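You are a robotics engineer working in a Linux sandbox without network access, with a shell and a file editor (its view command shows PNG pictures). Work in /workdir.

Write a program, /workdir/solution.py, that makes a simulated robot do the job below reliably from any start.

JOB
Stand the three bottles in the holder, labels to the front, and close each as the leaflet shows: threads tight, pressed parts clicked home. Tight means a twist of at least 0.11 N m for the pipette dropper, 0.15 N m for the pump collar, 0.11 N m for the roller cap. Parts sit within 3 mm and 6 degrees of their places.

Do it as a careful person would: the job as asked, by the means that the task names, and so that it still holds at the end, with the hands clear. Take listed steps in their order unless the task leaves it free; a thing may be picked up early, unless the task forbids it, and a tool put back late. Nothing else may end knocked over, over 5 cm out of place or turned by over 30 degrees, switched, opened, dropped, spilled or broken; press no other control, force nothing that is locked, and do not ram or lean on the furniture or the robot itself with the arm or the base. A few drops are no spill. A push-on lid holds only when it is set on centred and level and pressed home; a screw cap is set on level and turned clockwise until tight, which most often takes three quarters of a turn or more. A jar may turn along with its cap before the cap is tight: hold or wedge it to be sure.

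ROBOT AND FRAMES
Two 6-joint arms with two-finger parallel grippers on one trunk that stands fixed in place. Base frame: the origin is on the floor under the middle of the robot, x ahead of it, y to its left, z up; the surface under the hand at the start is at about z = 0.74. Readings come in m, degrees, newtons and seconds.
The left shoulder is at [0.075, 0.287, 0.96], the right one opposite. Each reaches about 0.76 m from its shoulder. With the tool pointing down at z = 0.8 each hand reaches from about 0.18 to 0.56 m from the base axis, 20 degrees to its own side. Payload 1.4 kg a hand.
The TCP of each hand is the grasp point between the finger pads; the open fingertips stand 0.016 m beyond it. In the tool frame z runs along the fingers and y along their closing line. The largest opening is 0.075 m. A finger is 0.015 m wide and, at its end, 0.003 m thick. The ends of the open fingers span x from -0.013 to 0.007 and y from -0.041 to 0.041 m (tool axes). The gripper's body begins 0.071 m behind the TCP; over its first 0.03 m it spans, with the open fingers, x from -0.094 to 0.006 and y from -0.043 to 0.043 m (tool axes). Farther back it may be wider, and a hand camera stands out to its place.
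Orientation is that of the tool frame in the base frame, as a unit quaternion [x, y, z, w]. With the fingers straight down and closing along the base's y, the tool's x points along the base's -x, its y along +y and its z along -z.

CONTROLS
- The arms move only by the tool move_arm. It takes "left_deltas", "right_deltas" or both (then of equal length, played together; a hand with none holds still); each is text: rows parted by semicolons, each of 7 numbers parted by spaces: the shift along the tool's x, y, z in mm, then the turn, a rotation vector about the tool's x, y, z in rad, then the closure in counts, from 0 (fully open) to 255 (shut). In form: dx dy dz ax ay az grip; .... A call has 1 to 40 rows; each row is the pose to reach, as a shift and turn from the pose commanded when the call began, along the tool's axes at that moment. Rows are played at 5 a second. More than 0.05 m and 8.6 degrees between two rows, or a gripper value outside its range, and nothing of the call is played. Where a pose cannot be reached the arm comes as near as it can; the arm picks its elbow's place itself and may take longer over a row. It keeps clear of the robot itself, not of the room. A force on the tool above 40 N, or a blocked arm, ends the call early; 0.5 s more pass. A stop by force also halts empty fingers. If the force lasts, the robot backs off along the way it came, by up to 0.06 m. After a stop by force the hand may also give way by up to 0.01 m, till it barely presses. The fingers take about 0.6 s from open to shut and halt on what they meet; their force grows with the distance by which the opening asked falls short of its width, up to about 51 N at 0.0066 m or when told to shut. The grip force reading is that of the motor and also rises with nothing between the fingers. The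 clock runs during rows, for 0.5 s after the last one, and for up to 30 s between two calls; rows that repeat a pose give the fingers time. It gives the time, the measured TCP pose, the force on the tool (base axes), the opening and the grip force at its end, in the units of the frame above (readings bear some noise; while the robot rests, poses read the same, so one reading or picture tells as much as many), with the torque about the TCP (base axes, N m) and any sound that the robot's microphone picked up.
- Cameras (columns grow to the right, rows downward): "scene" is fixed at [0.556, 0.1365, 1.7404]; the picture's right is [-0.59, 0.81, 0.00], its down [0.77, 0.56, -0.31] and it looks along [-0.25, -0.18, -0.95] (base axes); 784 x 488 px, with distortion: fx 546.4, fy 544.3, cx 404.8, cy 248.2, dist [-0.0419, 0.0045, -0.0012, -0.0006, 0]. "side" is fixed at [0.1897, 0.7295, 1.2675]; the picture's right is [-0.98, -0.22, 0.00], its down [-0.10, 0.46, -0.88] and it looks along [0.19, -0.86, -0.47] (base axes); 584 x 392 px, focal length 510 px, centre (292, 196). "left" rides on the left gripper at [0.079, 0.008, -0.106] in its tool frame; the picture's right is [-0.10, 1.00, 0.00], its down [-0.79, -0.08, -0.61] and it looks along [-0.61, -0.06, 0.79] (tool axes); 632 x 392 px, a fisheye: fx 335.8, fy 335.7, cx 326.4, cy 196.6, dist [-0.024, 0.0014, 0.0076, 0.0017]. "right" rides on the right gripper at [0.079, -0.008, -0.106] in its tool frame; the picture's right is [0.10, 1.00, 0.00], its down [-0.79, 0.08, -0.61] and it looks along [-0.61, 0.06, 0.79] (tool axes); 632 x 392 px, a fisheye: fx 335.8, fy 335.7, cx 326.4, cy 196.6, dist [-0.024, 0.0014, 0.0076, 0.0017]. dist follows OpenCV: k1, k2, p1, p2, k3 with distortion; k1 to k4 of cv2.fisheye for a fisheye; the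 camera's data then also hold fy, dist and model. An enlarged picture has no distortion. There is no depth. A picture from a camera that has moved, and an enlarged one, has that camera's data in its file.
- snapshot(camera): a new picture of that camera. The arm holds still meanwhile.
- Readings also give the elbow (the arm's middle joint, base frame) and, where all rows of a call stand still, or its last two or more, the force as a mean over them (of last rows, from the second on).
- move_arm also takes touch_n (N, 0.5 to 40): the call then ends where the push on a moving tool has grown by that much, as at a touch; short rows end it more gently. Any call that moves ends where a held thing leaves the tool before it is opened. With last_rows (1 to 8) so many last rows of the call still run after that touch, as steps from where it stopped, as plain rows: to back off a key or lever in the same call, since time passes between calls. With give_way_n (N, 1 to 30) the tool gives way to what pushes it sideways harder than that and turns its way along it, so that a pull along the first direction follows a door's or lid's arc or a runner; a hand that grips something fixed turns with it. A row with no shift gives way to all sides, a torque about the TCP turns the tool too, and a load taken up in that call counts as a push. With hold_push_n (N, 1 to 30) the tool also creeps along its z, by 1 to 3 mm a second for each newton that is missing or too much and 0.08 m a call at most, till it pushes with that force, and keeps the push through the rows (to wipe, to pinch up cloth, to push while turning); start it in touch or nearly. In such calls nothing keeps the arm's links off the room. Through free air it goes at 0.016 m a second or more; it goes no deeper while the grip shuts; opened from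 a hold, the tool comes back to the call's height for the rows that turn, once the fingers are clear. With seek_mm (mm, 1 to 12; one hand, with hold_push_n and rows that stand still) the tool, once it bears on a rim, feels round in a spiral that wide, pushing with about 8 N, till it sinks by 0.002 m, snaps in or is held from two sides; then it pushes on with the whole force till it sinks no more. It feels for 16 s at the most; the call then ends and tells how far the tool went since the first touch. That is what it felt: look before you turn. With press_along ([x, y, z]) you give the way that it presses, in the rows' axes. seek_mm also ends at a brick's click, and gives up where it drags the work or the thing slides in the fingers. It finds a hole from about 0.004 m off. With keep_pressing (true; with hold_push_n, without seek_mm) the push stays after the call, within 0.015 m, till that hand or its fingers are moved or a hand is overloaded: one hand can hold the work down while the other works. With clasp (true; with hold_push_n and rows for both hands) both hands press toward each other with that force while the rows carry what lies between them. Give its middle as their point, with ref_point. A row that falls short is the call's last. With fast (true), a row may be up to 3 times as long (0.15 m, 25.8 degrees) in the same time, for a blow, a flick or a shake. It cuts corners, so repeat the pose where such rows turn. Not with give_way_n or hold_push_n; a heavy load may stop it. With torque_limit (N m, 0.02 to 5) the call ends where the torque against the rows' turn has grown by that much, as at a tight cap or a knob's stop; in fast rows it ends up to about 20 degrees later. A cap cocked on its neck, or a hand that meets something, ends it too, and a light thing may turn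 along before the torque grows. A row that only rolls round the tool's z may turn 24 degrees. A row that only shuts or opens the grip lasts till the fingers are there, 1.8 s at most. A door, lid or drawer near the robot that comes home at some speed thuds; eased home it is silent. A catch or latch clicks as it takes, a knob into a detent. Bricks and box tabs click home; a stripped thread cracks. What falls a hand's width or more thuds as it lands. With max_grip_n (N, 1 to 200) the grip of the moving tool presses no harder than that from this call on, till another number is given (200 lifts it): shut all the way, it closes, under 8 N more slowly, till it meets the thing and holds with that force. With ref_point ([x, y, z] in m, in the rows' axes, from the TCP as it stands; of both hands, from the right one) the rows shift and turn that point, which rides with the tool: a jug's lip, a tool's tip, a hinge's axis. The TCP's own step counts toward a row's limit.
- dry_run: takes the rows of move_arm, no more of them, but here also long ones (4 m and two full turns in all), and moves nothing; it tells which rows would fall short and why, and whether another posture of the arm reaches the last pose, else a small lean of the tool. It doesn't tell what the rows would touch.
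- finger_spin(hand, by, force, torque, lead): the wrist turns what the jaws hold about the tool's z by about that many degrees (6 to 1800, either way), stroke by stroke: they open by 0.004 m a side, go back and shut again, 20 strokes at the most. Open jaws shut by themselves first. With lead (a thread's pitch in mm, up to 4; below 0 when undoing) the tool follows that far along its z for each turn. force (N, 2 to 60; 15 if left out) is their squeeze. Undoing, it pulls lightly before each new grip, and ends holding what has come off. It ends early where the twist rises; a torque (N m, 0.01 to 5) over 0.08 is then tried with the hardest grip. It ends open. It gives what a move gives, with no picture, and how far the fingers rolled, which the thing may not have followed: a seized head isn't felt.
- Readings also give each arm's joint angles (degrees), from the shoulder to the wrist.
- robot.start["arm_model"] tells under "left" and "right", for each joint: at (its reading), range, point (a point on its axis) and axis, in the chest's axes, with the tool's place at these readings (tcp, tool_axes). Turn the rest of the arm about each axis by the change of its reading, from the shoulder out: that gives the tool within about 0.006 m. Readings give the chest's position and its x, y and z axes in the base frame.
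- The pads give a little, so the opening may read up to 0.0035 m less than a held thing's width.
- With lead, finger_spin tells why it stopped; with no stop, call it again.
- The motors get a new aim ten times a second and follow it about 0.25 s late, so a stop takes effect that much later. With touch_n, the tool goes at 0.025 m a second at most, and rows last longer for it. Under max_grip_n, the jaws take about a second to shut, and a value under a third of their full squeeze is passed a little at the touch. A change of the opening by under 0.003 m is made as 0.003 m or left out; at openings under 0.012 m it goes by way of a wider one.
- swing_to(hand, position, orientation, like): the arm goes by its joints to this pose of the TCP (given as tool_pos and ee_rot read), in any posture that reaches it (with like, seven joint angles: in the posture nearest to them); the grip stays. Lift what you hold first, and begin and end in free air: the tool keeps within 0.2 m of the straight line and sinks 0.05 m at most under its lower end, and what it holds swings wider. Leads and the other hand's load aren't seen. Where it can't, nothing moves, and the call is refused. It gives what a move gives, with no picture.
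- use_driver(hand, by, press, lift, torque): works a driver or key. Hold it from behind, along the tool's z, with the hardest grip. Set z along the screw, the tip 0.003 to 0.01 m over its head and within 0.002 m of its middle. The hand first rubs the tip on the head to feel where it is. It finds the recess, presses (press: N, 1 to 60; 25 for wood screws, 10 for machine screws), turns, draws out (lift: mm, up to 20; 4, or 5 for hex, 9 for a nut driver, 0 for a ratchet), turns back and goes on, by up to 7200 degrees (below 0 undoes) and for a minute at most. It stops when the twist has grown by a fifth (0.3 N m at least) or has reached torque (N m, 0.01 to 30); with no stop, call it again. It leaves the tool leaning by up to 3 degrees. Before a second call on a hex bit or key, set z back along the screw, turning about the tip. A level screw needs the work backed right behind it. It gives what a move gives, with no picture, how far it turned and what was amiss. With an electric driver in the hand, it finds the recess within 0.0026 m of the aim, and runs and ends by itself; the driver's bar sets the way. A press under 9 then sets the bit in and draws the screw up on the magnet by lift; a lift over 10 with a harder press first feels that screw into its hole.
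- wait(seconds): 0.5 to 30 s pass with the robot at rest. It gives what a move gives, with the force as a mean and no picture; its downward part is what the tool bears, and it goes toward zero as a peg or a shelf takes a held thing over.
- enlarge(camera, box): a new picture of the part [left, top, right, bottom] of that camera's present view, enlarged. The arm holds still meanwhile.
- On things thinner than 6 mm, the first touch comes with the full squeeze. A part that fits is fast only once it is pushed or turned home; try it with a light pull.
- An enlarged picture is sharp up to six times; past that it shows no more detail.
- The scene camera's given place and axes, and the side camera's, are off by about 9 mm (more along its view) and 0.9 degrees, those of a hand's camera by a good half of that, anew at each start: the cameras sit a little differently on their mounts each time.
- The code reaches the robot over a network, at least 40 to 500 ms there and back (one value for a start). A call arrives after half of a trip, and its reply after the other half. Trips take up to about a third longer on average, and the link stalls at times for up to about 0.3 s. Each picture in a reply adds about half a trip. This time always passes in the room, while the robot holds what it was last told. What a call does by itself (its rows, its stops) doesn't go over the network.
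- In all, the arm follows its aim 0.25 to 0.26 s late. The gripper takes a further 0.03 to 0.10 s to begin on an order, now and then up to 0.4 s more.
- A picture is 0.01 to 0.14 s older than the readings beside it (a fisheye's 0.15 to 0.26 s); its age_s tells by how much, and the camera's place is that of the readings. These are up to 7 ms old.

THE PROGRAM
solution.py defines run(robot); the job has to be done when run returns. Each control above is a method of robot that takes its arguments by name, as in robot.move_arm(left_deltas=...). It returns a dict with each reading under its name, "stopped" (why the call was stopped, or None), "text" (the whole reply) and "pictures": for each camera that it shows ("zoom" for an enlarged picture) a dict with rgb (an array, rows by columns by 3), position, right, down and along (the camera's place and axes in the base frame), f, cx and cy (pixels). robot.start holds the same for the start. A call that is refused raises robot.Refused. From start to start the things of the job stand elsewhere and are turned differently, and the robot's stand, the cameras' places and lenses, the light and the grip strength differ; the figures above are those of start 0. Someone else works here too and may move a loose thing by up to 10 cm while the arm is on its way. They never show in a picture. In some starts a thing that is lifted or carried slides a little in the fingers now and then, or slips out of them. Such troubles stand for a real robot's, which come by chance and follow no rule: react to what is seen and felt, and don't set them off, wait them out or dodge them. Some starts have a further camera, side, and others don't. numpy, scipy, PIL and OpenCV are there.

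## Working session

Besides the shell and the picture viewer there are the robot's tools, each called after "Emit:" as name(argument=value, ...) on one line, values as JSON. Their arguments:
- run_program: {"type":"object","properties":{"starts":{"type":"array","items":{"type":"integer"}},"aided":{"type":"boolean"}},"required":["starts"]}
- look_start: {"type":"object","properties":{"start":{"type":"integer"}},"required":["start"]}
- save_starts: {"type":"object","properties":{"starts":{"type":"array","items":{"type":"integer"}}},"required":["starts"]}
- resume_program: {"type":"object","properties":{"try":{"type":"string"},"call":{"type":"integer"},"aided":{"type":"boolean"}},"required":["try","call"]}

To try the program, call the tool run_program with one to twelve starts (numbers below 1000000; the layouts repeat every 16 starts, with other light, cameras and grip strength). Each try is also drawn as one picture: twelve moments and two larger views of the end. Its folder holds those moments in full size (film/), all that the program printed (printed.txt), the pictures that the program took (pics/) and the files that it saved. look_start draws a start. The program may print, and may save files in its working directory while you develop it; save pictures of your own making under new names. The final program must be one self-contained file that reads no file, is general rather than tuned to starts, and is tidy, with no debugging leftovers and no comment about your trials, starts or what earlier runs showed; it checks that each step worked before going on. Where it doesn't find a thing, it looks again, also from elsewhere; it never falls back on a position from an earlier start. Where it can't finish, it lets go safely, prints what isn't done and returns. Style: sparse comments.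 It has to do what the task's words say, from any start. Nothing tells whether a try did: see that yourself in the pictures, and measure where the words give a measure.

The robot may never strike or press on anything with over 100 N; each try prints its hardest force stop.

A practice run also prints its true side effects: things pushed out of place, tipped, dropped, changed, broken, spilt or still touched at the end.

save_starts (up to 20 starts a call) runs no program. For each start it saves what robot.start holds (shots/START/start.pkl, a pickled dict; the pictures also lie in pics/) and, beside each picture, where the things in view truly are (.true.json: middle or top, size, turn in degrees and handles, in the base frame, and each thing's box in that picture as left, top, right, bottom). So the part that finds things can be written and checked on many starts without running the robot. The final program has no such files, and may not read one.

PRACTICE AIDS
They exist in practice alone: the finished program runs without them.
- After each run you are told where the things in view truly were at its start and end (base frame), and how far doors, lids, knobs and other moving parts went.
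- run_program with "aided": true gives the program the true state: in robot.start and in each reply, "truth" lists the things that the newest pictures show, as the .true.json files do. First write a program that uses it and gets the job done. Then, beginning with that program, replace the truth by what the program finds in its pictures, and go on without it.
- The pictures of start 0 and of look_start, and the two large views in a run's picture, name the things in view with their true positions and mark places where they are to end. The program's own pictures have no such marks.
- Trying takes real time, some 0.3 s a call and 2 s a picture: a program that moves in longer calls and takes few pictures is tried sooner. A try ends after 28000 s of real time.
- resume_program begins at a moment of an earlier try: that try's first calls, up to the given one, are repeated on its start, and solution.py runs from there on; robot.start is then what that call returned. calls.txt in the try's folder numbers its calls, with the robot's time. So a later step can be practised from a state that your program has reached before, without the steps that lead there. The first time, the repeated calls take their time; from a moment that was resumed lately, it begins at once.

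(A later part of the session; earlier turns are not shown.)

```bash
cd /workdir && cat src/h_cell.py src/i_find.py
```

```text
# ---------------------------------------------------------------- the cell

class Cell:
    """The robot and what is known of the things before it."""

    def __init__(self, robot):
        self.robot = robot
        self.belief = Belief()
        self.arms = [Arm(self, side, robot.start) for side in ("left", "right")]
        self.things = {name: Thing(self.belief, name) for name in SHAPES}
        self.seats = {name: seat_of(self.things, name) for name in HOLDS}
        self.holder = self.things["holder"]
        self.clicked = False

    def call(self, name, **arguments):
        try:
            reply = getattr(self.robot, name)(**arguments)
        except self.robot.Refused as refusal:
            raise Failed("%s was refused: %s" % (name, refusal))
        if reply.get("clock") is not None:
            for arm in self.arms:
                arm.note(reply)
        heard = reply["text"].partition("heard")[2]
        self.clicked |= "snap" in heard or "click" in heard
        return reply

    def forget_aims(self):
        for arm in self.arms:
            arm.aim = None

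    def known(self):
        return [thing for thing in self.things.values() if thing.known]

    def trays(self):
        return [thing for thing in self.known() if "tray" in thing.name]

    def room(self, *without):
        return Room(self.things.values(), without)

    def in_tray(self, point, margin=0.0):
        return any((np.abs(apply(inv(t.pose()), point)[:2]) < TRAY_HALF - margin).all() for t in self.trays())

    def spots(self, part, own):
        """Roomy places to put a part down at, in the trays and on the table between them, those near its seat first."""
        room, seat = self.room(*[part] * own), self.seats[part.name].pose()[:3, 3]
        others = cKDTree(room.points[:, :2])
        spots = [np.r_[part.centre()[:2], part.bottom()]] if own and part.loose() else []
        grids = [(apply(tray.pose(), [[x, y, 0] for x in range(-48, 49, 16) for y in range(-72, 73, 16)]), 42, 3)
                 for tray in self.trays()]
        table = np.array([[x, y, TABLE] for x in range(280, 660, 15) for y in range(-540, 541, 15)])
        table = [p for p in table[others.query(table[:, :2])[0] > 30] if room.within(p) > 20 and not self.in_tray(p)]
        for grid, ample, count in grids + [(np.array(table), 70, 5)] * bool(table):
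            worth = np.minimum(others.query(grid[:, :2])[0], ample) - np.linalg.norm(grid - seat, axis=1) / 30
            for _ in range(count):
                spots += [grid[worth.argmax()]] * int(np.isfinite(worth.max()))
                worth[np.linalg.norm(grid - spots[-1], axis=1) < ample + 3] = -np.inf
        return spots

    # Seeing

    def blockers(self, arm, *but):
        back = inv(arm.camera.pose())
        things = [(t.solid, back @ t.pose()) for t in self.known() if t not in but]
        return things + [(Fingers(arm.width, 0.6), inv(arm.camera.local))]

    def sight(self, view, arm, thing, slips=()):
        """A bottle is fitted in one piece with the closures that are home on it."""
        load = [t for t in self.known() if t.parent is thing and t.home and thing.home]
        solid = Union(thing.solid, *[(t.solid, t.local) for t in load]) if load else thing.solid
        return Sighting(view, arm.camera, thing, solid, self.blockers(arm, thing, *load), slips)

    def slide(self, arm, across=1.2, scale=1.0):
        """How the held part may have slid in the fingers, mostly down, and turned in them."""
        down = -arm.tool.pose()[2, :3] * [1, 0, 1]
        shift = np.diag([across, 0.3 * scale, across]) ** 2 + 16 * np.outer(down, down)
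        in_hand = block_diag(shift, np.diag(np.array([2 * scale, 9, 2]) * scale * DEG) ** 2)
        return about(arm.held.local, np.array([0, 0, TIP - 3]), in_hand) + doubt(0, 0, 0, 7 * scale)

    def slip(self, thing):
        """How a thing at rest may have moved unseen."""
        if thing.name in FIXTURES:
            return doubt(1, 0, 0, 0.5) if thing is self.holder else doubt(3, 0, 0, 1.5)
        if thing.loose():
            cov = doubt(4, 1.5, 5, 8)
        else:
            cov = doubt(0.4, 0, 0.4, 1) if thing.home else doubt(0.5, 2.5, 1.5, 1)
        return about(thing.pose(), thing.centre(), cov)

    def see(self, view, arm, thing, least=0.45):
        best = self.sight(view, arm, thing)
        if thing is arm.held:
            ways = [[(thing, self.slide(arm))]] + [[(thing, self.slide(arm, 7, 2))]] * (best.support < least)
        else:
            ways = [[(thing, self.slip(thing))] + [(arm.joints, Joints.JOLT)] * (not view.anchored)]
        for slips in ways:
            if best.support < least + 0.15 or best.surprise > 3.5:
                moved = self.sight(view, arm, thing, slips)
                if moved.beats(best, least) and (thing is not arm.held or moved.fit.weakest > 0.27):
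                    best = moved
        if best.support >= least:
            best.learn()
            view.anchored |= thing.home and best.support > 0.6 and best.fit.weakest > 0.3 and best.fit.count > 60
        else: dbg('  NOT SEEN', thing.name, *getattr(best, 'note', ())[2:])  #D
        return best.support >= least

    def look(self, arm, point, span, *things):
        view = arm.picture(point, span)
        return [self.see(view, arm, thing) for thing in things]

    def look_at_fingers(self, arm):
        if not arm.knows_fingers:
            view = arm.picture(apply(arm.tool.pose(), [0, 0, -15]), 200)
            sighting = Sighting(view, arm.camera, arm.tool, Fingers(arm.width))
            arm.knows_fingers = sighting.support > 0.6
            if arm.knows_fingers:
                sighting.learn()

    # Going about

    def hand_points(self, arm, q):
        T = arm.tool_at(q)
        held = [apply(T @ arm.held.local, arm.held.hull)] if arm.held else []
        return np.vstack([hand_corners(T, arm.opening).reshape(-1, 3), *held])

    def lifted(self, arm, q, level, straight=True):
        """The posture raised until all of the hand is above the level: straight up where the arm reaches."""
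        rise = level - self.hand_points(arm, q)[:, 2].min()
        higher = arm.solve(raised(arm.tool_at(q), rise)) if straight and rise > 0 else None
        if higher is not None and arm.chain.room(higher) > 0:
            return higher
        for _ in range(60):
            if self.hand_points(arm, q)[:, 2].min() >= level:
                break
            q = q - DEG * SHOULDER_ONLY
        return q

    def off_leaflet(self, arm, q, room):
        gap = room.leaflet_gap(self.hand_points(arm, q))
        nearer = arm.solve(shifted(arm.tool_at(q), [gap, 0, 0])) if gap < 0 else None
        return q if nearer is None or arm.chain.room(nearer) < 0 else nearer

    def travel(self, arm, goal, opening=None):
        """Goes up, across above all things, and down to the goal."""
        room = self.room()
        level = max([t.top() for t in self.known() if t is not arm.held] + [TABLE + 87]) + 14
        start, end = self.lifted(arm, arm.q, level), self.lifted(arm, goal, level)
        across = [self.off_leaflet(arm, self.lifted(arm, q, level - 2, False), room) for q in arm.steps(start, end, 34)]
        up, down = arm.steps(arm.q, start, 24), arm.steps(end, goal, 20)
        aims = arm.led(up + across + down + [goal])
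        arm.play(aims, [arm.opening] * len(up) + [opening or arm.opening] * (len(aims) - len(up)))

    def park(self, arm):
        q = np.array([np.sign(arm.chain.base[1]) * 32, 0, 8, -98, 0, 0]) * DEG
        if np.abs(arm.q - q).max() > 4 * DEG:
            self.travel(arm, q)

    def make_way(self, arm):
        self.park(self.arms[arm is self.arms[0]])
# ---------------------------------------------------------------- finding

# Colours as ranges of the logarithms of red over green, blue over green, and brightness over white.
PAINTS = {
    "light": ([-0.22, -0.3, -0.6], [0.22, 0.16, 2]),
    "grey": ([-0.2, -0.2, -1.25], [0.2, 0.2, 2]),
    "black": ([-0.3, -0.4, -9], [0.4, 0.3, -0.7]),
    "brown": ([0.35, -9, -9], [9, -0.17, -0.1]),
    "green": ([-9, -9, -9], [0.0, -0.22, 2]),
    "blue": ([-9, 0.45, -9], [0.1, 9, 2]),
    "sky": ([-9, 0.16, -9], [-0.14, 0.56, 2]),
    "gold": ([0.08, -9, -0.9], [0.42, -0.4, 2]),
}


def patch(x, y, z, half_x, half_y):
    return Box([x - half_x, y - half_y, z], [x + half_x, y + half_y, z]).skin()[::2]


def core(name, low=-99, high=99):
    P = SHAPES[name].skin() * [0.75, 0.75, 1]
    return P[(P[:, 2] >= low) & (P[:, 2] <= high)]


# The colours that tell each thing, with points that show them; the first one leads the search.
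COLOURS = {
    "rack": [("sky", patch(0, 0, RACK_TOP, 22, 12))],
    "white tray": [("light", patch(0, 0, 0, 75, 100))],
    "holder": [(paint, patch(k * POCKET_PITCH, 0, 24.5, 4, 4)) for paint, k in (("green", 0), ("brown", -1), ("blue", 1))],
    "brown bottle": [("brown", core("brown bottle", 55))],
    "green bottle": [("green", core("green bottle", 55))],
    "blue bottle": [("blue", core("blue bottle", 55))],
    "dropper": [("gold", core("dropper", 55, 69)), ("black", core("dropper", 78))],
    "cap": [("black", core("cap"))],
    "collar": [("grey", core("collar"))],
    "button": [("black", core("button"))],
    "ball": [("light", core("ball"))],
    "wiper": [("light", core("wiper"))],
    "pump": [("light", core("pump", 0))],
    "cover": [("grey", core("cover"))],
}
FALLEN_COLOURS = {name: [(name.split()[0], core(name, high=24))] for name in BOTTLES}
# Things that neither colour nor size tells from other things; they need a closer fit.
PLAIN = ("collar", "button", "ball", "wiper", "pump", "white tray", "grey tray")
TRAY_LOADS = {"white tray": (*BOTTLES, "cap", "cover"),
              "grey tray": ("rack", "dropper", "pump", "collar", "button", "ball", "wiper")}
# Places that the rack offers: its two holes, and its tray on either side.
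ON_RACK = {
    "pump": [pose([x, 0, RACK_TOP]) for x in (-36, 36)],
    "dropper": [pose([x, 0, RACK_TOP - 53.2]) for x in (-36, 36)],
    "grey tray": [pose([0, y, 0]) for y in (-72, 72)],
}
# Tilts in degrees at which things are looked for. A bottle that has fallen may also lean on something.
UPRIGHT, LYING, LEANING = (0,), (90,), (108, 72, 126, 54, 28)


def paint_map(view, paint):
    if paint not in view.maps:
        dullest = view.soft.min(2)
        white = np.median(view.soft[dullest >= np.percentile(dullest, 80)], 0)
        x = np.log((view.soft + 4) / (white + 4))
        tones = np.dstack([x[..., 0] - x[..., 1], x[..., 2] - x[..., 1], x.max(2)])
        low, high = PAINTS[paint]
        view.maps[paint] = np.clip(0.5 + np.minimum(tones - low, high - tones).min(2) / 0.16, 0, 1).astype(np.float32)
    return view.maps[paint]


def paint_share(view, paint, points):
    uv = view.project(points)
    return float(view.sample(paint_map(view, paint), uv).mean())


def colour_fit(view, colours, T):
    return np.prod([min(1.0, paint_share(view, paint, apply(T, P)) / 0.55) for paint, P in colours])


def rests(name, tilt):
    """The poses in which a thing may rest on the level zero with its axis so tilted, at every turn that looks different."""
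    solid = SHAPES[name]
    hull, radius = solid.hull(), bounds(solid)[1]
    if tilt:
        R = rot([0, {("wiper", 90): 71, ("pump", 90): 82}.get((name, tilt), tilt) * DEG, 0])
        resting = pose([0, 0, -(hull @ R[2]).min()], R)
        sweep, step = 2 * np.pi, min(20 * DEG, 4.5 / radius)
    else:
        resting = np.eye(4)
        sweep = 0.1 if isinstance(solid, Lathe) else np.pi / 2 if "bottle" in name else 2 * np.pi if name == "holder" else np.pi
        step = min(15 * DEG, 7.0 / radius)
    return [pose(R=rot_z(a)) @ resting for a in np.linspace(0, sweep, int(np.ceil(sweep / step)), endpoint=False)]


def likely_places(view, camera, name, tilt, most):
    """Slides the thing's outline over the parts of the picture that have its colour; the best poses in the room."""
    colours = FALLEN_COLOURS[name] if name in BOTTLES and tilt > 45 else COLOURS[name]
    solid, (paint, points), poses, level = SHAPES[name], colours[0], rests(name, tilt), FIXTURES.get(name, TABLE + 2)
    key, radius, hull = points.mean(0), bounds(solid)[1], solid.hull()
    height = apply(poses[0], key)[2]
    pixel = (camera[2, 3] - level - height) / view.f * 1.1
    shrink = int(np.clip(round(radius / 45 / pixel), 1, 4))
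    view, pixel = view.reduced(shrink), pixel * shrink
    blur = max(3, int(np.ptp(points, axis=0)[:2].min() / pixel))
    fits = cv2.blur(paint_map(view, paint), (blur, blur)) > 0.35
    fits &= cv2.blur(view.edge_maps(1).max(0), (int(2 * radius / pixel),) * 2) > 0.2
    uv = np.argwhere(fits[::2, ::2])[:, ::-1] * 2
    places = view.on_level(camera, uv, level + height)
    near = np.linalg.norm(places - camera[:3, 3], axis=1) < 620
    tiles = (uv[near] // (110 if shrink < 3 else 55)) @ [1, 100]
    back, found = inv(camera), []
    for tile in np.unique(tiles):
        here = places[near][tiles == tile]
        for rest in poses:
            T = shifted(rest, here.mean(0) - apply(rest, key))
            score = view.match(solid, back @ T, (here - here.mean(0)) @ back[:3, :3].T, 1, most=60, whole=True)
            T = shifted(T, here[score.argmax()] - here.mean(0))
            found.append((score.max() * colour_fit(view, colours, back @ T), T))
    best = []
    for score, T in sorted(found, key=lambda pair: -pair[0]):
        apart = [np.abs(apply(T, hull) - apply(B, hull)).max() for B in best]
        if score > 0.2 and len(best) < most and min(apart, default=np.inf) > 4 + radius / 4:
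            best.append(T)
    return best


def suppose(cell, arm, thing, T):
    """Takes the thing to be where a picture suggests; T rests on the middle level between table and tray."""
    centre, fixture = apply(T, thing.middle), thing.name in FIXTURES
    level = FIXTURES.get(thing.name, TRAY_FLOOR if cell.in_tray(centre) else TABLE + 1)
    T = raised(T, level - FIXTURES.get(thing.name, TABLE + 2))
    if fixture or (stands(T) and cell.in_tray(centre, 12)):
        cov = doubt(60, 0.2, 0.15, 5) if fixture else doubt(60, 0.4, 1.5, 8)
    else:
        cov = doubt(60, 2, 2, 8) if stands(T) else doubt(60, 5, 9, 7)
    thing.put(cell.belief.room, T, about(T, centre, cov))
    seen, H, _ = cell.belief.relative(arm.camera, thing)
    across = np.linalg.svd(apply(seen, thing.middle)[None])[2][1:]
    H = across @ seen[:3, :3] @ adjoint(pose(-thing.middle))[:3] @ H
    cell.belief.assume(H, np.zeros(2), [1 + thing.radius / 40] * 2)


def place_guess(cell, arm, thing, parent, T):
    thing.forget_label()
    if parent is None:
        suppose(cell, arm, thing, T)
    elif parent.name == "rack":
        thing.put(parent, T, doubt(1.2, 0.3, 1 * (thing.name not in FIXTURES), 0.3))
    else:
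        thing.put(parent, T, doubt(0.7, 2.5, 1.5, 2) if T[2, 2] == 1 else doubt(2, 3, 5, 2))


def overlaps(cell, thing):
    P = apply(thing.pose(), thing.skin * [0.7, 0.7, 1])
    others = [t for t in cell.known() if thing not in (t, t.parent)]
    return any(t.solid.inside(apply(inv(t.pose()), P)).mean() > 0.15 for t in others if thing.parent is cell.belief.room)


def lacks_neck(cell, arm, view, bottle, T):
    """A bottle's outline hardly tells its ends apart, but the colour where the neck should be does."""
    P = apply(T, core(bottle.name, SHOULDER + 3))
    P = P[~view.hidden(P, [(BOTTLE_BODY, T), *cell.blockers(arm, bottle)])]
    return len(P) > 10 and paint_share(view, COLOURS[bottle.name][0][0], P) < 0.35


def test_guess(cell, arm, view, thing, parent, T):
    """How well the picture bears a guess out, all round the outline and over enough of it, and the sighting."""
    place_guess(cell, arm, thing, parent, T)
    sighting = None if overlaps(cell, thing) else cell.sight(view, arm, thing)
    if not sighting or not sighting.support:
        return 0.0, None
    fit, plain = sighting.fit, thing.name in PLAIN and parent is not cell.things["rack"]
    if not stands(T):
        plain = thing.name not in ("dropper", "pump")
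    whole = len(view.visible_edges(thing.solid, fit.T, [(parent.solid, fit.T @ inv(T))] if parent else (), 4.0, True)[0])
    score = min(fit.support, fit.weakest + (0.2 if plain else 0.3)) * min(1.0, fit.count / max(whole, 1) / 0.65)
    if thing.name in BOTTLES and lacks_neck(cell, arm, view, thing, fit.T):
        score -= 0.2
    if parent and parent.name in BOTTLES and colour_fit(view, COLOURS[thing.name], fit.T) < 0.4:
        score -= 0.2
    return score + 0.1 * (not plain), sighting


def guesses_for(cell, arm, view, thing, tilts):
    name, camera, guesses = thing.name, arm.camera.pose(), []
    rack, seat = cell.things["rack"], cell.seats.get(name)
    for tilt in tilts:
        if not tilt and name in ON_RACK:
            guesses += [(rack, T) for T in ON_RACK[name] if rack.known]
        elif name in BOTTLES or tilt not in LEANING:
            guesses += [(None, T) for T in likely_places(view, camera, name, tilt, 2 if tilt in LEANING else 4)]
    if seat and seat.base.known and thing.last_seen is not None:
        if colour_fit(view, COLOURS[name], inv(camera) @ seat.pose(seat.rest)) > 0.4:
            cocked = [turned(pose(seat.entry * UP), 14 * DEG * rot_z(a)[0], seat.lip * UP) for a in SPINS[::6]]
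            guesses += [(seat.base, seat.local @ T) for T in [pose(seat.rest / 2 * UP), *cocked * (seat.entry < 30)]]
    return guesses


def confirmed(cell, arm, thing):
    """A part that has fallen over or is away from the work has to show alike from two sides: one view may mistake
    its ends, or take a picture on the leaflet for it."""
    centre, axis, eye = thing.centre(), thing.pose()[:3, 2], arm.camera.place()
    twice = any(norm(centre - c) < 18 and axis @ a > 0.9 and norm(eye - e) > 80 for c, a, e in thing.glimpses)
    thing.glimpses.append((centre, axis, eye))
    fallen = thing.last_seen is not None and not stands(thing.pose())
    return twice or not (fallen or (len(cell.trays()) == 2 and cell.room().within(centre) < -10))


def cut_off(arm, view, centre, radius):
    P = apply(inv(arm.camera.pose()), centre)
    return not view.shows(view.project(P), 0.7 * radius * view.f / P[2])


def search(cell, arm, view, things, tilts, least):
    """Looks for things in a wide picture. A part counts as found once a close picture bears it out."""
    guesses = [(test_guess(cell, arm, view, thing, *guess)[0], thing.centre(), thing, *guess)
               for thing in things if not thing.known for guess in guesses_for(cell, arm, view, thing, tilts)]
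    guesses = sorted((g for g in guesses if g[0] > least - 0.15), key=lambda g: -g[0])
    if guesses: dbg(' guesses', tilts, [(g[2].name, round(g[0], 2), np.round(g[1][:2]).tolist(), round(np.arccos(g[4][2, 2]) / DEG)) for g in guesses])  #D
    while guesses:
        promise, centre, thing, *_ = guesses[0]
        near = [norm(g[1] - centre) < max(14, thing.radius * (g[2] is thing and len(tilts) > 1)) for g in guesses]
        rivals = [g[2:] for g, is_rival in zip(guesses, near) if is_rival]
        close = view if thing.name in FIXTURES else arm.picture(centre, 1.15 * thing.span)
        scores, sightings = zip(*[test_guess(cell, arm, close, *rival) for rival in rivals])
        dbg(' rivals', [(g[0].name, round(s, 2), round(np.arccos(g[2][2, 2]) / DEG)) for g, s in zip(rivals, scores)])  #D
        if max(scores) > least:
            thing, *guess = rivals[np.argmax(scores)]
            place_guess(cell, arm, thing, *guess)
            sightings[np.argmax(scores)].learn()
            thing.known = thing.name in FIXTURES or confirmed(cell, arm, thing)
            if thing.known and thing.name in BOTTLES and stands(thing.pose()):
                read_label(cell, arm, close, thing)
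            dbg(' FOUND' if thing.known else ' GLIMPSED', thing.name, thing.centre(), thing.pose()[:3, 2], TRUTH(thing.name))  #D
        elif promise > least - 0.1 and thing.last_seen is not None and cut_off(arm, close, centre, thing.radius):
            if cell.room().within(centre) > -10 and all(norm(centre - c) > 30 for c, *_ in thing.glimpses):
                thing.glimpses.append((centre, np.zeros(3), arm.camera.place()))
        guesses = [g for g, is_rival in zip(guesses, near) if not (is_rival or g[2].known)]


def read_label(cell, arm, view, bottle):
    """Rules out the bottle's faces that show no print, and turns its axes so that its front is one of the others."""
    area = np.array([[x, -17.6, z] for x in np.linspace(-10, 10, 21) for z in np.linspace(36, 52, 17)])
    seen, prints = inv(arm.camera.pose()) @ bottle.pose(), {}
    for face in sorted(bottle.faces):
        T = seen @ pose(R=rot_z(face * np.pi / 2))
        P = apply(T, area)
        shown = view.shows(view.project(P)) & ~view.hidden(P, cell.blockers(arm, bottle))
        pixels = T[:3, 1] @ unit(P.mean(0)) * view.f / norm(P.mean(0))
        if pixels > 0.6 and shown.mean() > 0.7:
            slope = view.sample(view.slope, view.project(P[shown])).mean() - 1.2 * view.grain
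            prints[face] = slope * np.sqrt(pixels) / np.linalg.norm(view.sample(view.soft, view.project(P[shown])).mean(0))
    dbg('  label', bottle.name, {k: round(float(v), 3) for k, v in prints.items()})  #D
    faces = bottle.faces - {face for face, amount in prints.items() if amount < 0.007} or {0, 1, 2, 3}
    if prints and max(prints.values()) > 0.022:
        faces = {max(prints, key=prints.get)}
    bottle.rename_axes(min(faces) * np.pi / 2 * UP)
    bottle.faces = {face - min(faces) for face in faces}


def lookout(cell, arm, target, turn=0.0, distance=380.0, slant=14 * DEG):
    """Takes the camera to a distance from the target, with the target slanted from the fingers' line."""
    options = []
    for lean in LEANS[5:10]:
        T = tool_pose([0, 0, 0], bearing(target - arm.chain.base) + turn, lean)
        T = shifted(T, target - apply(T, arm.mount[:3, 3] + distance * np.array([-np.sin(slant), 0, np.cos(slant)])))
        options.append((posture_cost(arm, cell.room(), T, arm.opening, 0) + (lean / (15 * DEG)) ** 2, T))
    cost, T = min(options, key=lambda option: option[0])
    if cost < 20:
        cell.make_way(arm)
        cell.travel(arm, arm.reach(T), WIDEST)
        cell.look_at_fingers(arm)
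    return cost < 20


def in_plain_view(cell, arm, view, thing):
    P = apply(inv(arm.camera.pose()), thing.points()[::7])
    return (view.shows(view.project(P), 12) & ~view.hidden(P, cell.blockers(arm, thing))).mean() > 0.85


def look_over(cell, arm, place, wanted, least):
    """Checks what is known about a place, and looks for the wanted things there."""
    dbg('LOOK', arm.side, place, [t.name for t in wanted if not t.known])  #D
    view = arm.picture(place, 380)
    for thing in cell.known():
        if thing.name in FIXTURES:
            cell.see(view, arm, thing)
        elif thing.loose() and norm(thing.centre() - place) < 140 and in_plain_view(cell, arm, view, thing):
            if not (cell.see(view, arm, thing, 0.4) or cell.look(arm, thing.centre(), 1.3 * thing.span, thing)[0]):
                thing.lose()
    fixtures = [t for t in cell.things.values() if t.name in FIXTURES and t in wanted]
    lost = [t for t in cell.things.values() if t.name not in FIXTURES and t.last_seen is not None]
    parts = [t for t in cell.things.values() if t in wanted and t not in fixtures + lost and not t.known]
    for thing in fixtures:
        search(cell, arm, view, [thing], UPRIGHT, least)
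    search(cell, arm, view, [t for t in parts if t.name == "dropper"], LYING, least)
    search(cell, arm, view, parts, UPRIGHT, least)
    if sum(not t.known for t in parts) <= 3:
        search(cell, arm, view, [t for t in parts if t.name != "dropper"], LYING, least)
    search(cell, arm, view, lost, UPRIGHT + LYING + LEANING, least)
    if any(t.known for t in parts):
        search(cell, arm, view, fixtures, UPRIGHT, least)


def table_places(near):
    places = [np.array([x, y, TABLE]) for x in (460, 300, 600) for y in range(-500, 501, 250)]
    return sorted(places, key=lambda place: norm(place - near))


def look_at_place(cell, place, turn, wanted, least=0.56, arms=None):
    for arm in arms or cell.arms[::1 if place[1] > -20 else -1]:
        if lookout(cell, arm, place, turn):
            return look_over(cell, arm, place, wanted, least)


def survey(cell):
    """Each arm looks at the holder and then at the tray on its side."""
    for arm in cell.arms:
        cell.park(arm)
        cell.look_at_fingers(arm)
    for y in (-140, 0):
        if not cell.holder.known:
            look_at_place(cell, np.array([460, y, TABLE]), 0, [cell.holder])
    find(cell, cell.holder)
    for arm, (name, load) in list(zip(cell.arms, TRAY_LOADS.items()))[::-1]:
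        tray, parts = cell.things[name], [cell.things[part] for part in load]
        for turn in (0, 0.5, -0.5):
            if lookout(cell, arm, cell.holder.place(), turn) and all(cell.look(arm, cell.holder.place(), 380, cell.holder)):
                break
        place = cell.holder.place() + [-20, np.sign(arm.chain.base[1]) * 260, 0]
        for turn in (0, 0, 0.8, -0.8):
            look_at_place(cell, place, turn, [tray, *parts], arms=[arm])
            seen = [thing.place()[:2] for thing in parts if thing.known]
            if len(seen) == len(parts) and tray.known:
                break
            if tray.known or seen:
                place = np.r_[tray.place()[:2] if tray.known else np.mean(seen, 0), TABLE]


def views_for(cell, thing):
    """Where to look for a thing: where it was last seen, from several sides, and then all over the table, less strictly."""
    homes = [t.place() for t in cell.trays() if thing.name in TRAY_LOADS[t.name]]
    near = thing.last_seen if thing.last_seen is not None else (homes + [np.array([460, 0, TABLE])])[0]
    views = [(near, turn, 0.56) for turn in (0, 0.9, -0.9)] + [(place, 0, 0.56) for place in table_places(near)[:5]]
    return views + [(near, turn, 0.48) for turn in (0.45, -0.45)] + [(place, 0.4, 0.5) for place in table_places(near)]


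def look_for(cell, thing, views):
    for place, turn, least in views:
        before = len(thing.glimpses)
        if not thing.known:
            look_at_place(cell, place, turn, [thing], least)
        for other in (0.7, -0.7, 0) if len(thing.glimpses) > before else ():
            if not thing.known and abs(other - turn) > 0.4:
                look_at_place(cell, np.r_[thing.glimpses[-1][0][:2], TABLE], other, [thing], least)
    thing.missed = False


def find(cell, thing):
    look_for(cell, thing, views_for(cell, thing))
    if not thing.known:
        raise Lost("the %s is nowhere to be seen" % thing.name)


def look_for_missed(cell):
    """What has just gone missing may be in a hand's way, so it is looked for at once."""
    for thing in cell.things.values():
        if thing.missed:
            look_for(cell, thing, views_for(cell, thing)[:3])


def find_label(cell, bottle):
    """Looks at the faces that may bear the label, from the handiest sides first, until one is left."""
    tried = []
    while len(bottle.faces) > 1:
        views = []
        for face, arm, aside in product(bottle.faces, cell.arms, (0, 0.6, -0.6, 1.0, -1.0)):
            heading = bearing(bottle.pose()[:3, 1]) + face * np.pi / 2 + aside
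            turn = wrap(heading - bearing(bottle.place() - arm.chain.base))
            if all(arm is not other or abs(turn - before) > 0.3 for other, before in tried):
                views.append((abs(turn) + abs(aside) + (face > 0) + norm(bottle.place() - arm.chain.base) / 200, arm, turn))
        if not views:
            return
        tried.append(min(views, key=lambda view: view[0])[1:])
        arm, turn = tried[-1]
        if lookout(cell, arm, bottle.centre(), turn, 240, 32 * DEG):
            view = arm.picture(bottle.centre(), 1.2 * bottle.span)
            if not cell.see(view, arm, bottle, 0.4):
                bottle.lose()
                raise Failed("the %s isn't where it was" % bottle.name)
            read_label(cell, arm, view, bottle)
```

```bash
cd /workdir && cat src/j_hands.py
```

```text
# ---------------------------------------------------------------- handling

def check(cell, arm, part, span=1.0, *others):
    """Looks at a part that has to be there."""
    if not cell.look(arm, part.centre(), span * part.span, *others, part)[-1]:
        if part is not arm.held:
            part.lose()
        raise Failed("the %s isn't where it should be" % part.name)


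def close_in(cell, grasp, slack=2.3):
    """Brings the open fingers round the part."""
    arm, part, hold = grasp.arm, grasp.part, grasp.hold
    seen = True
    for attempt in range(14):
        pad, leeway = apply(inv(grasp.tool()), grasp.pad()), 1 + 0.07 * attempt
        miss = apply(inv(arm.tool.pose()), grasp.pad()) - pad
        level = abs((apply(arm.tool.pose(), pad) - grasp.pad())[2]) < hold.play * leeway
        dbg(' close in', miss, (apply(arm.tool.pose(), pad) - grasp.pad())[2], 'seen' * bool(seen))  #D
        there = level and np.abs(miss[:2]).max() < slack * leeway
        if there and seen:
            return
        if not there:
            if norm(miss) > 8:
                arm.follow(arm.line(grasp.tool(), 10))
                if (arm.tool.place() - grasp.tool()[:3, 3])[2] > 9 + 3 * (attempt == 0):
                    raise Failed("the fingers come down on something beside the %s" % part.name)
            arm.settle(arm.nudged(pad, grasp.pad(), WRIST_AND_SHOULDER), WRIST if level else WRIST_AND_SHOULDER)
        seen = there or norm(miss) > 8
        if seen:
            check(cell, arm, part)
    raise Failed("the fingers don't get round the %s" % grasp.part.name)


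def grip(grasp):
    arm, hold = grasp.arm, grasp.hold
    aim = arm.aim_for(arm.q)
    for _ in range(3):
        before, rows = arm.width, 2 + max(1, int((arm.width - hold.width) / 5))
        arm.play([aim] * rows, [0] * rows, max_grip_n=hold.squeeze)
        dbg(' gripped', arm.width, 'from', before, 'rows', rows, 'force', arm.squeeze)  #D
        if arm.width < hold.width + 0.5 or arm.width > before - 1:
            break
    if not hold.width - 4.5 < arm.width < grasp.width() + 2.5:
        raise Failed("the fingers missed the %s" % grasp.part.name)


def let_go(arm, opening):
    arm.play([arm.aim_for(arm.q)] * 3, [arm.opening, opening, opening])


def roomy(room, T, opening):
    """The tool's pose, shifted level by as little as gives the hand some room."""
    poses = [shifted(T, [x, y, 0]) for x in range(-12, 13, 6) for y in range(-12, 13, 6)]
    return max(poses, key=lambda P: min(9, room.clearance(P, opening)[0]) - 0.1 * norm(P - T))


def reach_for(cell, grasp):
    """Takes the hand over the part, as wide open as there is room for, and goes down once it is in line."""
    arm, part, room = grasp.arm, grasp.part, cell.room(grasp.part)
    play, opening = max((min(room.clearance(grasp.tool(), grasp.width() + extra)[0] + 2, extra / 2),
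                         grasp.width() + extra) for extra in (9, 13, 19, 25))

    def hover():
        return cell.lifted(arm, arm.reach(grasp.tool()), part.top() + 14)

    cell.make_way(arm)
    cell.travel(arm, arm.reach(roomy(room, arm.tool_at(hover()), opening)), opening)
    for attempt in range(5):
        check(cell, arm, part, 1.5, *[part.parent] * (part.parent is cell.seats[part.name].base))
        goal = arm.tool_at(hover())[:3, 3]
        miss = norm((arm.tool.place() - goal)[:2])
        dbg(' hover', arm.tool.place() - goal, 'opening', opening, 'play', play)  #D
        if miss < max(1.5, play - 3) + attempt / 2:
            break
        if miss > 4:
            arm.follow(arm.steps(arm.q, hover(), 8))
        if play < 8 or miss <= 4:
            arm.settle(arm.nudged(np.zeros(3), goal, WRIST_AND_SHOULDER), WRIST)
    close_in(cell, grasp)


def take_hold(cell, grasp):
    arm, part, height = grasp.arm, grasp.part, grasp.hold.height + 3 * (not grasp.hold.side)
    part.setbacks.append(grasp)
    reach_for(cell, grasp)
    grip(grasp)
    part.setbacks.clear()
    part.attach(arm.tool)
    arm.grasp = grasp
    if grasp.hold.side:
        part.rename_axes((bearing(np.cos(grasp.spin) * part.local[1, :3]) - np.pi / 2) * UP)
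        part.forget_label()
    part.loosen(about(np.eye(4), [0, 0, height], doubt(1.0, 0.5, 2 + 1.5 * grasp.hold.side, 2)))
    _, H, _ = cell.belief.relative(arm.tool, part)
    across = (part.local[:3, :3] @ adjoint(pose([0, 0, -height]))[:3] @ H)[1:2]
    cell.belief.assume(across, -apply(part.local, [0, 0, height])[1:2], [0.3])


def pick(cell, grasp):
    arm, part, lift = grasp.arm, grasp.part, lift_for(grasp.part)
    take_hold(cell, grasp)
    arm.follow(arm.line(raised(arm.tool.pose(), lift), 10))
    check(cell, arm, part)


def carry_to(cell, arm, T):
    """Takes the held part to a pose and tells whether it is seen there; it may slide on the way."""
    part = arm.held
    cell.travel(arm, arm.reach(T @ inv(part.local)))
    part.loosen(cell.slide(arm, 4) / 60)
    return cell.look(arm, part.centre(), part.span, part)[0]


def landing(arm, seat):
    """Where the held part would meet its base if only the shoulder moved, seen from the mouth."""
    lip = apply(arm.held.local, [0, 0, seat.lip])
    way = apply(arm.tool_at(arm.nudged(lip, seat.mouth(), [1])) - arm.tool_at(arm.q), lip)
    return apply(arm.tool.pose(), lip) + way - seat.mouth()


def come_over(cell, arm, seat, turn):
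    """Brings the held part squarely over what stands up from its base."""
    part = arm.held
    for _ in range(3):
        T = seat.pose(seat.clear + 10, turn)
        arm.follow(arm.line(T @ inv(part.local), 8))
        arm.settle(arm.nudged(part.local[:3, 3], T[:3, 3], WRIST_AND_SHOULDER), WRIST)
        if look_at_mouth(cell, arm, seat) and norm(seat.offset(part)[:2]) < 2.5:
            break
    dbg(' come over', seat.offset(part))  #D


def line_up(cell, arm, seat, turn, aim):
    """Holds the part over its seat so that the shoulder alone can swing it in, to a point beside the mouth's middle."""
    part, joints = arm.held, ALL_BUT_ENDS if arm.grasp.hold.side else WRIST
    reach = norm((part.place() - arm.chain.base)[:2])
    gap, per_mm = max(14, seat.clear - seat.entry + 8), SHOULDER_ONLY / reach
    if part.name == "cover" and reach < 375:
        # So near the shoulder the arc is too flat to get past the button, so it begins round that.
        gap = 11
        if seat.offset(part)[2] > seat.clear - 6:
            come_over(cell, arm, seat, turn)
    blind, square = 0, False
    for attempt in range(6):
        if not square:
            arm.follow(arm.line(arm.tool_at(arm.reach(seat.pose(seat.entry, turn) @ inv(part.local)) - gap * per_mm), 8))
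        lacking = seat.entry + gap - seat.offset(part)[2]
        if lacking > 7 and joints == WRIST:
            arm.follow(arm.steps(arm.q, arm.q - (lacking + 3) * per_mm, 5))
        q = arm.nudged(apply(part.local, [0, 0, seat.lip]), seat.mouth() + aim, sorted({1, *joints}))
        arm.settle(q - gap * per_mm, joints)
        blind = 0 if look_at_mouth(cell, arm, seat) else blind + 1
        dbg(' line up', landing(arm, seat)[:2], 'aim', aim[:2], 'gap', seat.offset(part)[2] - seat.entry, 'tilt', rotvec(inv(seat.pose(0, turn)) @ part.pose()) / DEG, TRUTH(part.name), TRUTH(seat.base.name))  #D
        if blind > 1 or (attempt and seat.offset(part)[2] < seat.entry - 2):
            raise Failed("the %s can't be lined up over its seat" % part.name)
        askew, leeway = rotvec(inv(seat.pose(0, turn)) @ part.pose()), 1 + 0.35 * attempt
        square = norm(askew[:2]) < 4.5 * DEG * leeway and abs(askew[2]) * seat.keyed < 1.4 * DEG * leeway
        if square and not blind and norm(landing(arm, seat) - aim) < seat.play * leeway:
            break


def look_at_mouth(cell, arm, seat):
    part = arm.held
    return all(cell.look(arm, (seat.mouth() + part.centre()) / 2, 1.3 * part.span, seat.base, part))


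def swing_in(arm, seat, depth):
    """Lowers the part by the shoulder while friction holds the other joints."""
    held = arm.aim_for(arm.q)
    lip = apply(arm.held.local, [0, 0, seat.lip])
    fall = arm.nudged(lip, seat.mouth() - depth * UP, [1])[1] - arm.q[1]
    ramp = np.linspace(LEAD[1], LEAD[1] + 0.2 * DEG + fall, 4 + int(abs(fall) / (0.8 * DEG)))
    arm.play([held + SHOULDER_ONLY * x for x in (*ramp, ramp[-1])])
    dbg(' swung in', seat.offset(arm.held), 'entry', seat.entry, arm.force, 'lag', (arm.aim - arm.q) / DEG)  #D


def rub(arm):
    """Rocks the wrist all ways while the part bears lightly on a bevel, so that it slides off it into the mouth."""
    middle = arm.aim_for(arm.q, 2) + SHOULDER_ONLY * LEAD[1]
    sizes = [3.0, 4.0, *np.linspace(4.5, 2, 9), 0, 0]
    arm.play([middle + size * FRICTION * [0, 0, 0, np.cos(2.6 * i), np.sin(2.6 * i), 0] for i, size in enumerate(sizes)],
             fast=True)
    arm.joints.forget(1.0, np.array([0, 1, 1, 0, 0, 1]))


def likeliest_mouth(misses, ray):
    """Where the mouth is, from where it is seen, given the places at which the part came down on the rim.
    The flatter the camera's ray, the less sure is the way along it."""
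    grid = np.array([[x, y, 0] for x in np.linspace(-5, 5, 51) for y in np.linspace(-5, 5, 51)])
    along = 2.2 * ray[:2] * norm(ray[:2]) ** 7
    chance = np.exp(-0.5 * (grid[:, :2] @ np.linalg.inv(0.8 * np.eye(2) + np.outer(along, along)) * grid[:, :2]).sum(1))
    for miss in misses:
        chance *= 1 - 0.85 * np.exp(-0.5 * ((grid - miss)[:, :2] ** 2).sum(1) / 0.7 ** 2)
    return grid[chance.argmax()]


def choose_turn(cell, arm, seat, last=None):
    """The best turn of the held part about its axis at the seat, and the height at which it is let go."""
    turns = seat_turns(seat, arm.grasp.hold)
    costs, rises = seating_costs(arm, cell.room(arm.held), seat, arm.grasp.hold, arm.held.local, turns)
    if last:
        costs += 2 * np.abs(wrap(turns - last[0]))
    dbg(' turn', turns[costs.argmin()] / DEG, 'cost', costs.min(), 'rise', rises[costs.argmin()])  #D
    if not (last or np.isfinite(costs.min())):
        raise Failed("the %s can't go to its seat the way it is held" % arm.held.name)
    return (turns[costs.argmin()], rises[costs.argmin()]) if np.isfinite(costs.min()) else last


def set_in(cell, arm, seat):
    """Gets the held part into its seat. Where it lands on the rim, that tells how far off it is."""
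    part, way = arm.held, choose_turn(cell, arm, seat)
    if not carry_to(cell, arm, seat.pose(seat.clear + 22, way[0])):
        raise Failed("the %s isn't seen in the fingers" % part.name)
    if not cell.look(arm, seat.mouth(), 170, cell.holder, *[seat.base] * (seat.base is not cell.holder))[-1]:
        seat.base.lose()
        raise Failed("the %s isn't where it was" % seat.base.name)
    MARK('over ' + part.name)  #D
    cell.clicked, misses, swerve, blocked = False, [], np.zeros(3), 0
    while len(misses) + 4 * blocked < 8:
        turn, rise = way = choose_turn(cell, arm, seat, way)
        line_up(cell, arm, seat, turn, likeliest_mouth(misses, unit(part.centre() - arm.camera.place())) - swerve)
        expected = landing(arm, seat)
        swing_in(arm, seat, min(max(7, seat.entry - seat.caught + 4), seat.entry - rise + 1))
        if seat.offset(part)[2] > seat.caught - 1 and not cell.clicked:
            rub(arm)
            dbg(' rubbed', seat.offset(part))  #D
        look_at_mouth(cell, arm, seat)
        dbg(' seen', seat.offset(part), TRUTH(part.name), TRUTH(seat.base.name))  #D
        if cell.clicked or (seat.offset(part)[2] < seat.caught and norm(seat.offset(part)[:2]) < 7):
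            return sink(arm, seat, turn, max(rise, seat.rest))
        if seat.offset(part)[2] > seat.entry + 4:
            blocked += 1
            continue
        if seat.offset(part)[2] > seat.caught:
            seat.assume_height(part, seat.entry - 0.3, 0.6)
        landed = seat.pose()[:3, :3] @ (seat.offset(part) * [1, 1, 0])
        swerve += 0.5 * bool(misses) * (np.clip(landed - expected, -2, 2) - swerve)
        misses.append(landed)
        dbg(' resting', landed[:2], 'expected', expected[:2], 'size %.2f%%' % (100 * part.size.share))  #D
    if part.name in TWO_WAY and arm.grasp.hold.side:
        part.rename_axes([np.pi, 0, 0], part.middle)
    raise Failed("the %s doesn't go in" % part.name)


def sink(arm, seat, turn, rise):
    """Lowers the part along the seat's axis, a stretch at a time, until it is near a height."""
    part = arm.held
    while seat.offset(part)[2] > rise + 12:
        before = seat.offset(part)[2]
        arm.follow(arm.line(seat.pose(max(rise + 3, before - 20), turn) @ inv(part.local), 5))
        if seat.offset(part)[2] > before - 5:
            rub(arm)
        dbg(' sink', seat.offset(part), arm.force)  #D
        if seat.offset(part)[2] > before - 3:
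            raise Failed("the %s sticks on its way in" % part.name)
    bear_down(arm, seat.offset(part)[2] - rise, 3.5 * (rise <= seat.rest), 2)
    if rise <= seat.rest and seat.offset(part)[2] > rise + 2.5:
        rub(arm)
    dbg(' down', seat.offset(part), arm.force, TRUTH(part.name), TRUTH(seat.base.name))  #D


def bear_down(arm, way, force, rows):
    """Goes straight down by some way and then pushes."""
    path = arm.line(raised(arm.tool.pose(), -max(way, 0.1)), 5)
    goal = path[-1]
    aims = arm.led(path) if way > 4 or not force else []
    arm.play(aims + [arm.aim_for(goal, force)] * rows)
    return goal


def press(cell, arm, seat):
    """Gives the held part short pushes, each firmer than the last, until there is a click."""
    goal = bear_down(arm, seat.offset(arm.held)[2], 8, 2)
    with suppress(Failed):
        for force in (18, 25, 31, 37, 42, 47, 51):
            if cell.clicked:
                break
            arm.play([arm.aim_for(goal, f) for f in (14, force, force, 12, 6)], fast=True)
            dbg(' press', force, arm.force, arm.tool.place() - arm.tool_at(goal)[:3, 3], cell.clicked)  #D
        arm.play([arm.aim_for(goal)] * 2)
    if seat.offset(arm.held)[2] > seat.entry:
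        raise Failed("the %s came out again" % arm.held.name)


def press_in_place(cell, part, seat):
    """Presses a part that sits loose in its seat, held so high that the fingertips stay off what is under it."""
    grasp = plan_strokes(cell, part, 0)[0]
    grasp.hold = copy(grasp.hold)
    grasp.hold.height += 1.2
    take_hold(cell, grasp)
    cell.clicked = False
    press(cell, grasp.arm, seat)
    leave_in(cell, grasp.arm, seat)


def release(cell, arm, parent):
    grasp, part = arm.grasp, arm.held
    part.attach(parent)
    arm.grasp = None
    let_go(arm, grasp.hold.opening)
    return part


def withdraw(cell, arm, part):
    arm.follow(arm.steps(arm.q, cell.lifted(arm, arm.q, part.top() + 10), 10))
    if in_sight(arm, part):
        check(cell, arm, part, 1.3, *[part.parent] * isinstance(part.parent, Thing))
    dbg(' left', part.name, part.local[:3, 3], rotvec(part.local) / DEG, TRUTH(part.name))  #D


def in_sight(arm, part):
    x, y, z = apply(inv(arm.camera.pose()), part.centre())
    return abs(y) < 0.62 * z and abs(x) < 1.2 * z


def leave_in(cell, arm, seat):
    side = arm.grasp.hold.side
    part = release(cell, arm, seat.base)
    part.fastened = cell.clicked and part.name in PRESSED
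    if side:
        part.put(seat.base, seat.local @ pose([0, 0, seat.rest], rot_z(bearing(part.local[:3, 0]))), doubt(0.7, 2.5, 1.5, 2))
    part.loosen(doubt(0.5, 1.0, 1.0, 1.0))
    withdraw(cell, arm, part)


def put_down(cell, arm, T, anyhow=False):
    """Puts the held part down at a pose on a tray or the table."""
    part = arm.held
    part.moves += 1
    carry_to(cell, arm, raised(T, 25))
    floor = TRAY_FLOOR if cell.in_tray(T[:3, 3]) else TABLE
    T = raised(T, floor - apply(T, part.hull)[:, 2].min())
    arm.follow(arm.line(raised(T, 6) @ inv(part.local), 8))
    bear_down(arm, part.place()[2] - T[2, 3] + 1, 3, 3)
    dbg(' put down', part.bottom() - floor, arm.force, TRUTH(part.name))  #D
    if part.bottom() > floor + 9 and not anyhow:
        raise Failed("something keeps the %s from going down" % part.name)
    release(cell, arm, cell.belief.room)
    if stands(T):
        part.local = pose([*part.place()[:2], part.bottom()], rot_z(bearing(part.local[:3, 0])))
    part.loosen(cell.slip(part) / 4)
    withdraw(cell, arm, part)


def turn_by(arm, part, angle):
    """Turns the gripped closure clockwise along its thread with a light push, and reads the twist that this takes."""
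    start, axis = arm.tool.pose(), part.place()
    angles = np.linspace(0, angle, int(abs(angle) / (13 * DEG)) + 2)[1:]
    path = [arm.reach(raised(turned(start, -a * UP, axis), -a * THREAD)) for a in angles]
    aims = arm.led(path, 3)
    arm.play(aims + aims[-1:], fast=True)
    dbg('  turn %.0f' % (rotvec(arm.tool.pose() @ inv(start))[2] / DEG), 'dz %.1f' % (arm.tool.place()[2] - start[2, 3]), arm.force, arm.torque, arm.width, TRUTH(part.name))  #D
    return arm.torque[2]


def stroke(arm, part, sweep, far, twists):
    """Turns the closure until it is well past tight or the sweep is used up, in small steps once the twist rises."""
    done, tight = 0.0, SCREWED[part.name]
    while done < sweep - DEG and not part.fastened:
        rising = max(twists[1:][-4:], default=-1) - min(twists) > 0.09
        angle = 8 * DEG if rising else min(sweep - done, sweep if far else sweep / (int(sweep / (55 * DEG)) + 1))
        twists.append(turn_by(arm, part, angle))
        done += angle
        excess = np.array(twists[-8:]) - min(twists) - tight
        part.fastened = excess[-1] > 0.1 or (excess > 0).sum() >= 4
    return done


def screw(cell, part, seat):
    """Screws a closure down stroke by stroke. The grip is so light that it slips before the thread can strip."""
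    grasp, sweep = plan_strokes(cell, part, np.pi)
    arm, twists, bias = grasp.arm, [WRIST_FRICTION], np.zeros(6)
    reach_for(cell, grasp)
    if not seat.has(part):
        raise Failed("the %s isn't on its thread" % part.name)
    for _ in range(int(7 * np.pi / sweep)):
        grip(grasp)
        done = stroke(arm, part, sweep, seat.offset(part)[2] > 1.3 + sweep * THREAD, twists)
        let_go(arm, grasp.hold.opening)
        part.local = raised(part.local, -min(done * THREAD, max(0, seat.offset(part)[2])))
        part.loosen(doubt(0.3, 0.7, 0.7, 0))
        if part.fastened:
            break
        path = [arm.reach(grasp.tool(-a)) for a in np.linspace(done, 0, int(done / (20 * DEG)) + 2)[1:]]
        arm.play([aim + bias for aim in arm.led(path + path[-1:] * 2)], fast=True)
        bias -= 0.7 * (arm.q - path[-1])
        check(cell, arm, part, 1.3, part.parent)
        dbg(' height', seat.offset(part), TRUTH(part.name))  #D
        close_in(cell, grasp, 4.0)
    withdraw(cell, arm, part)
```

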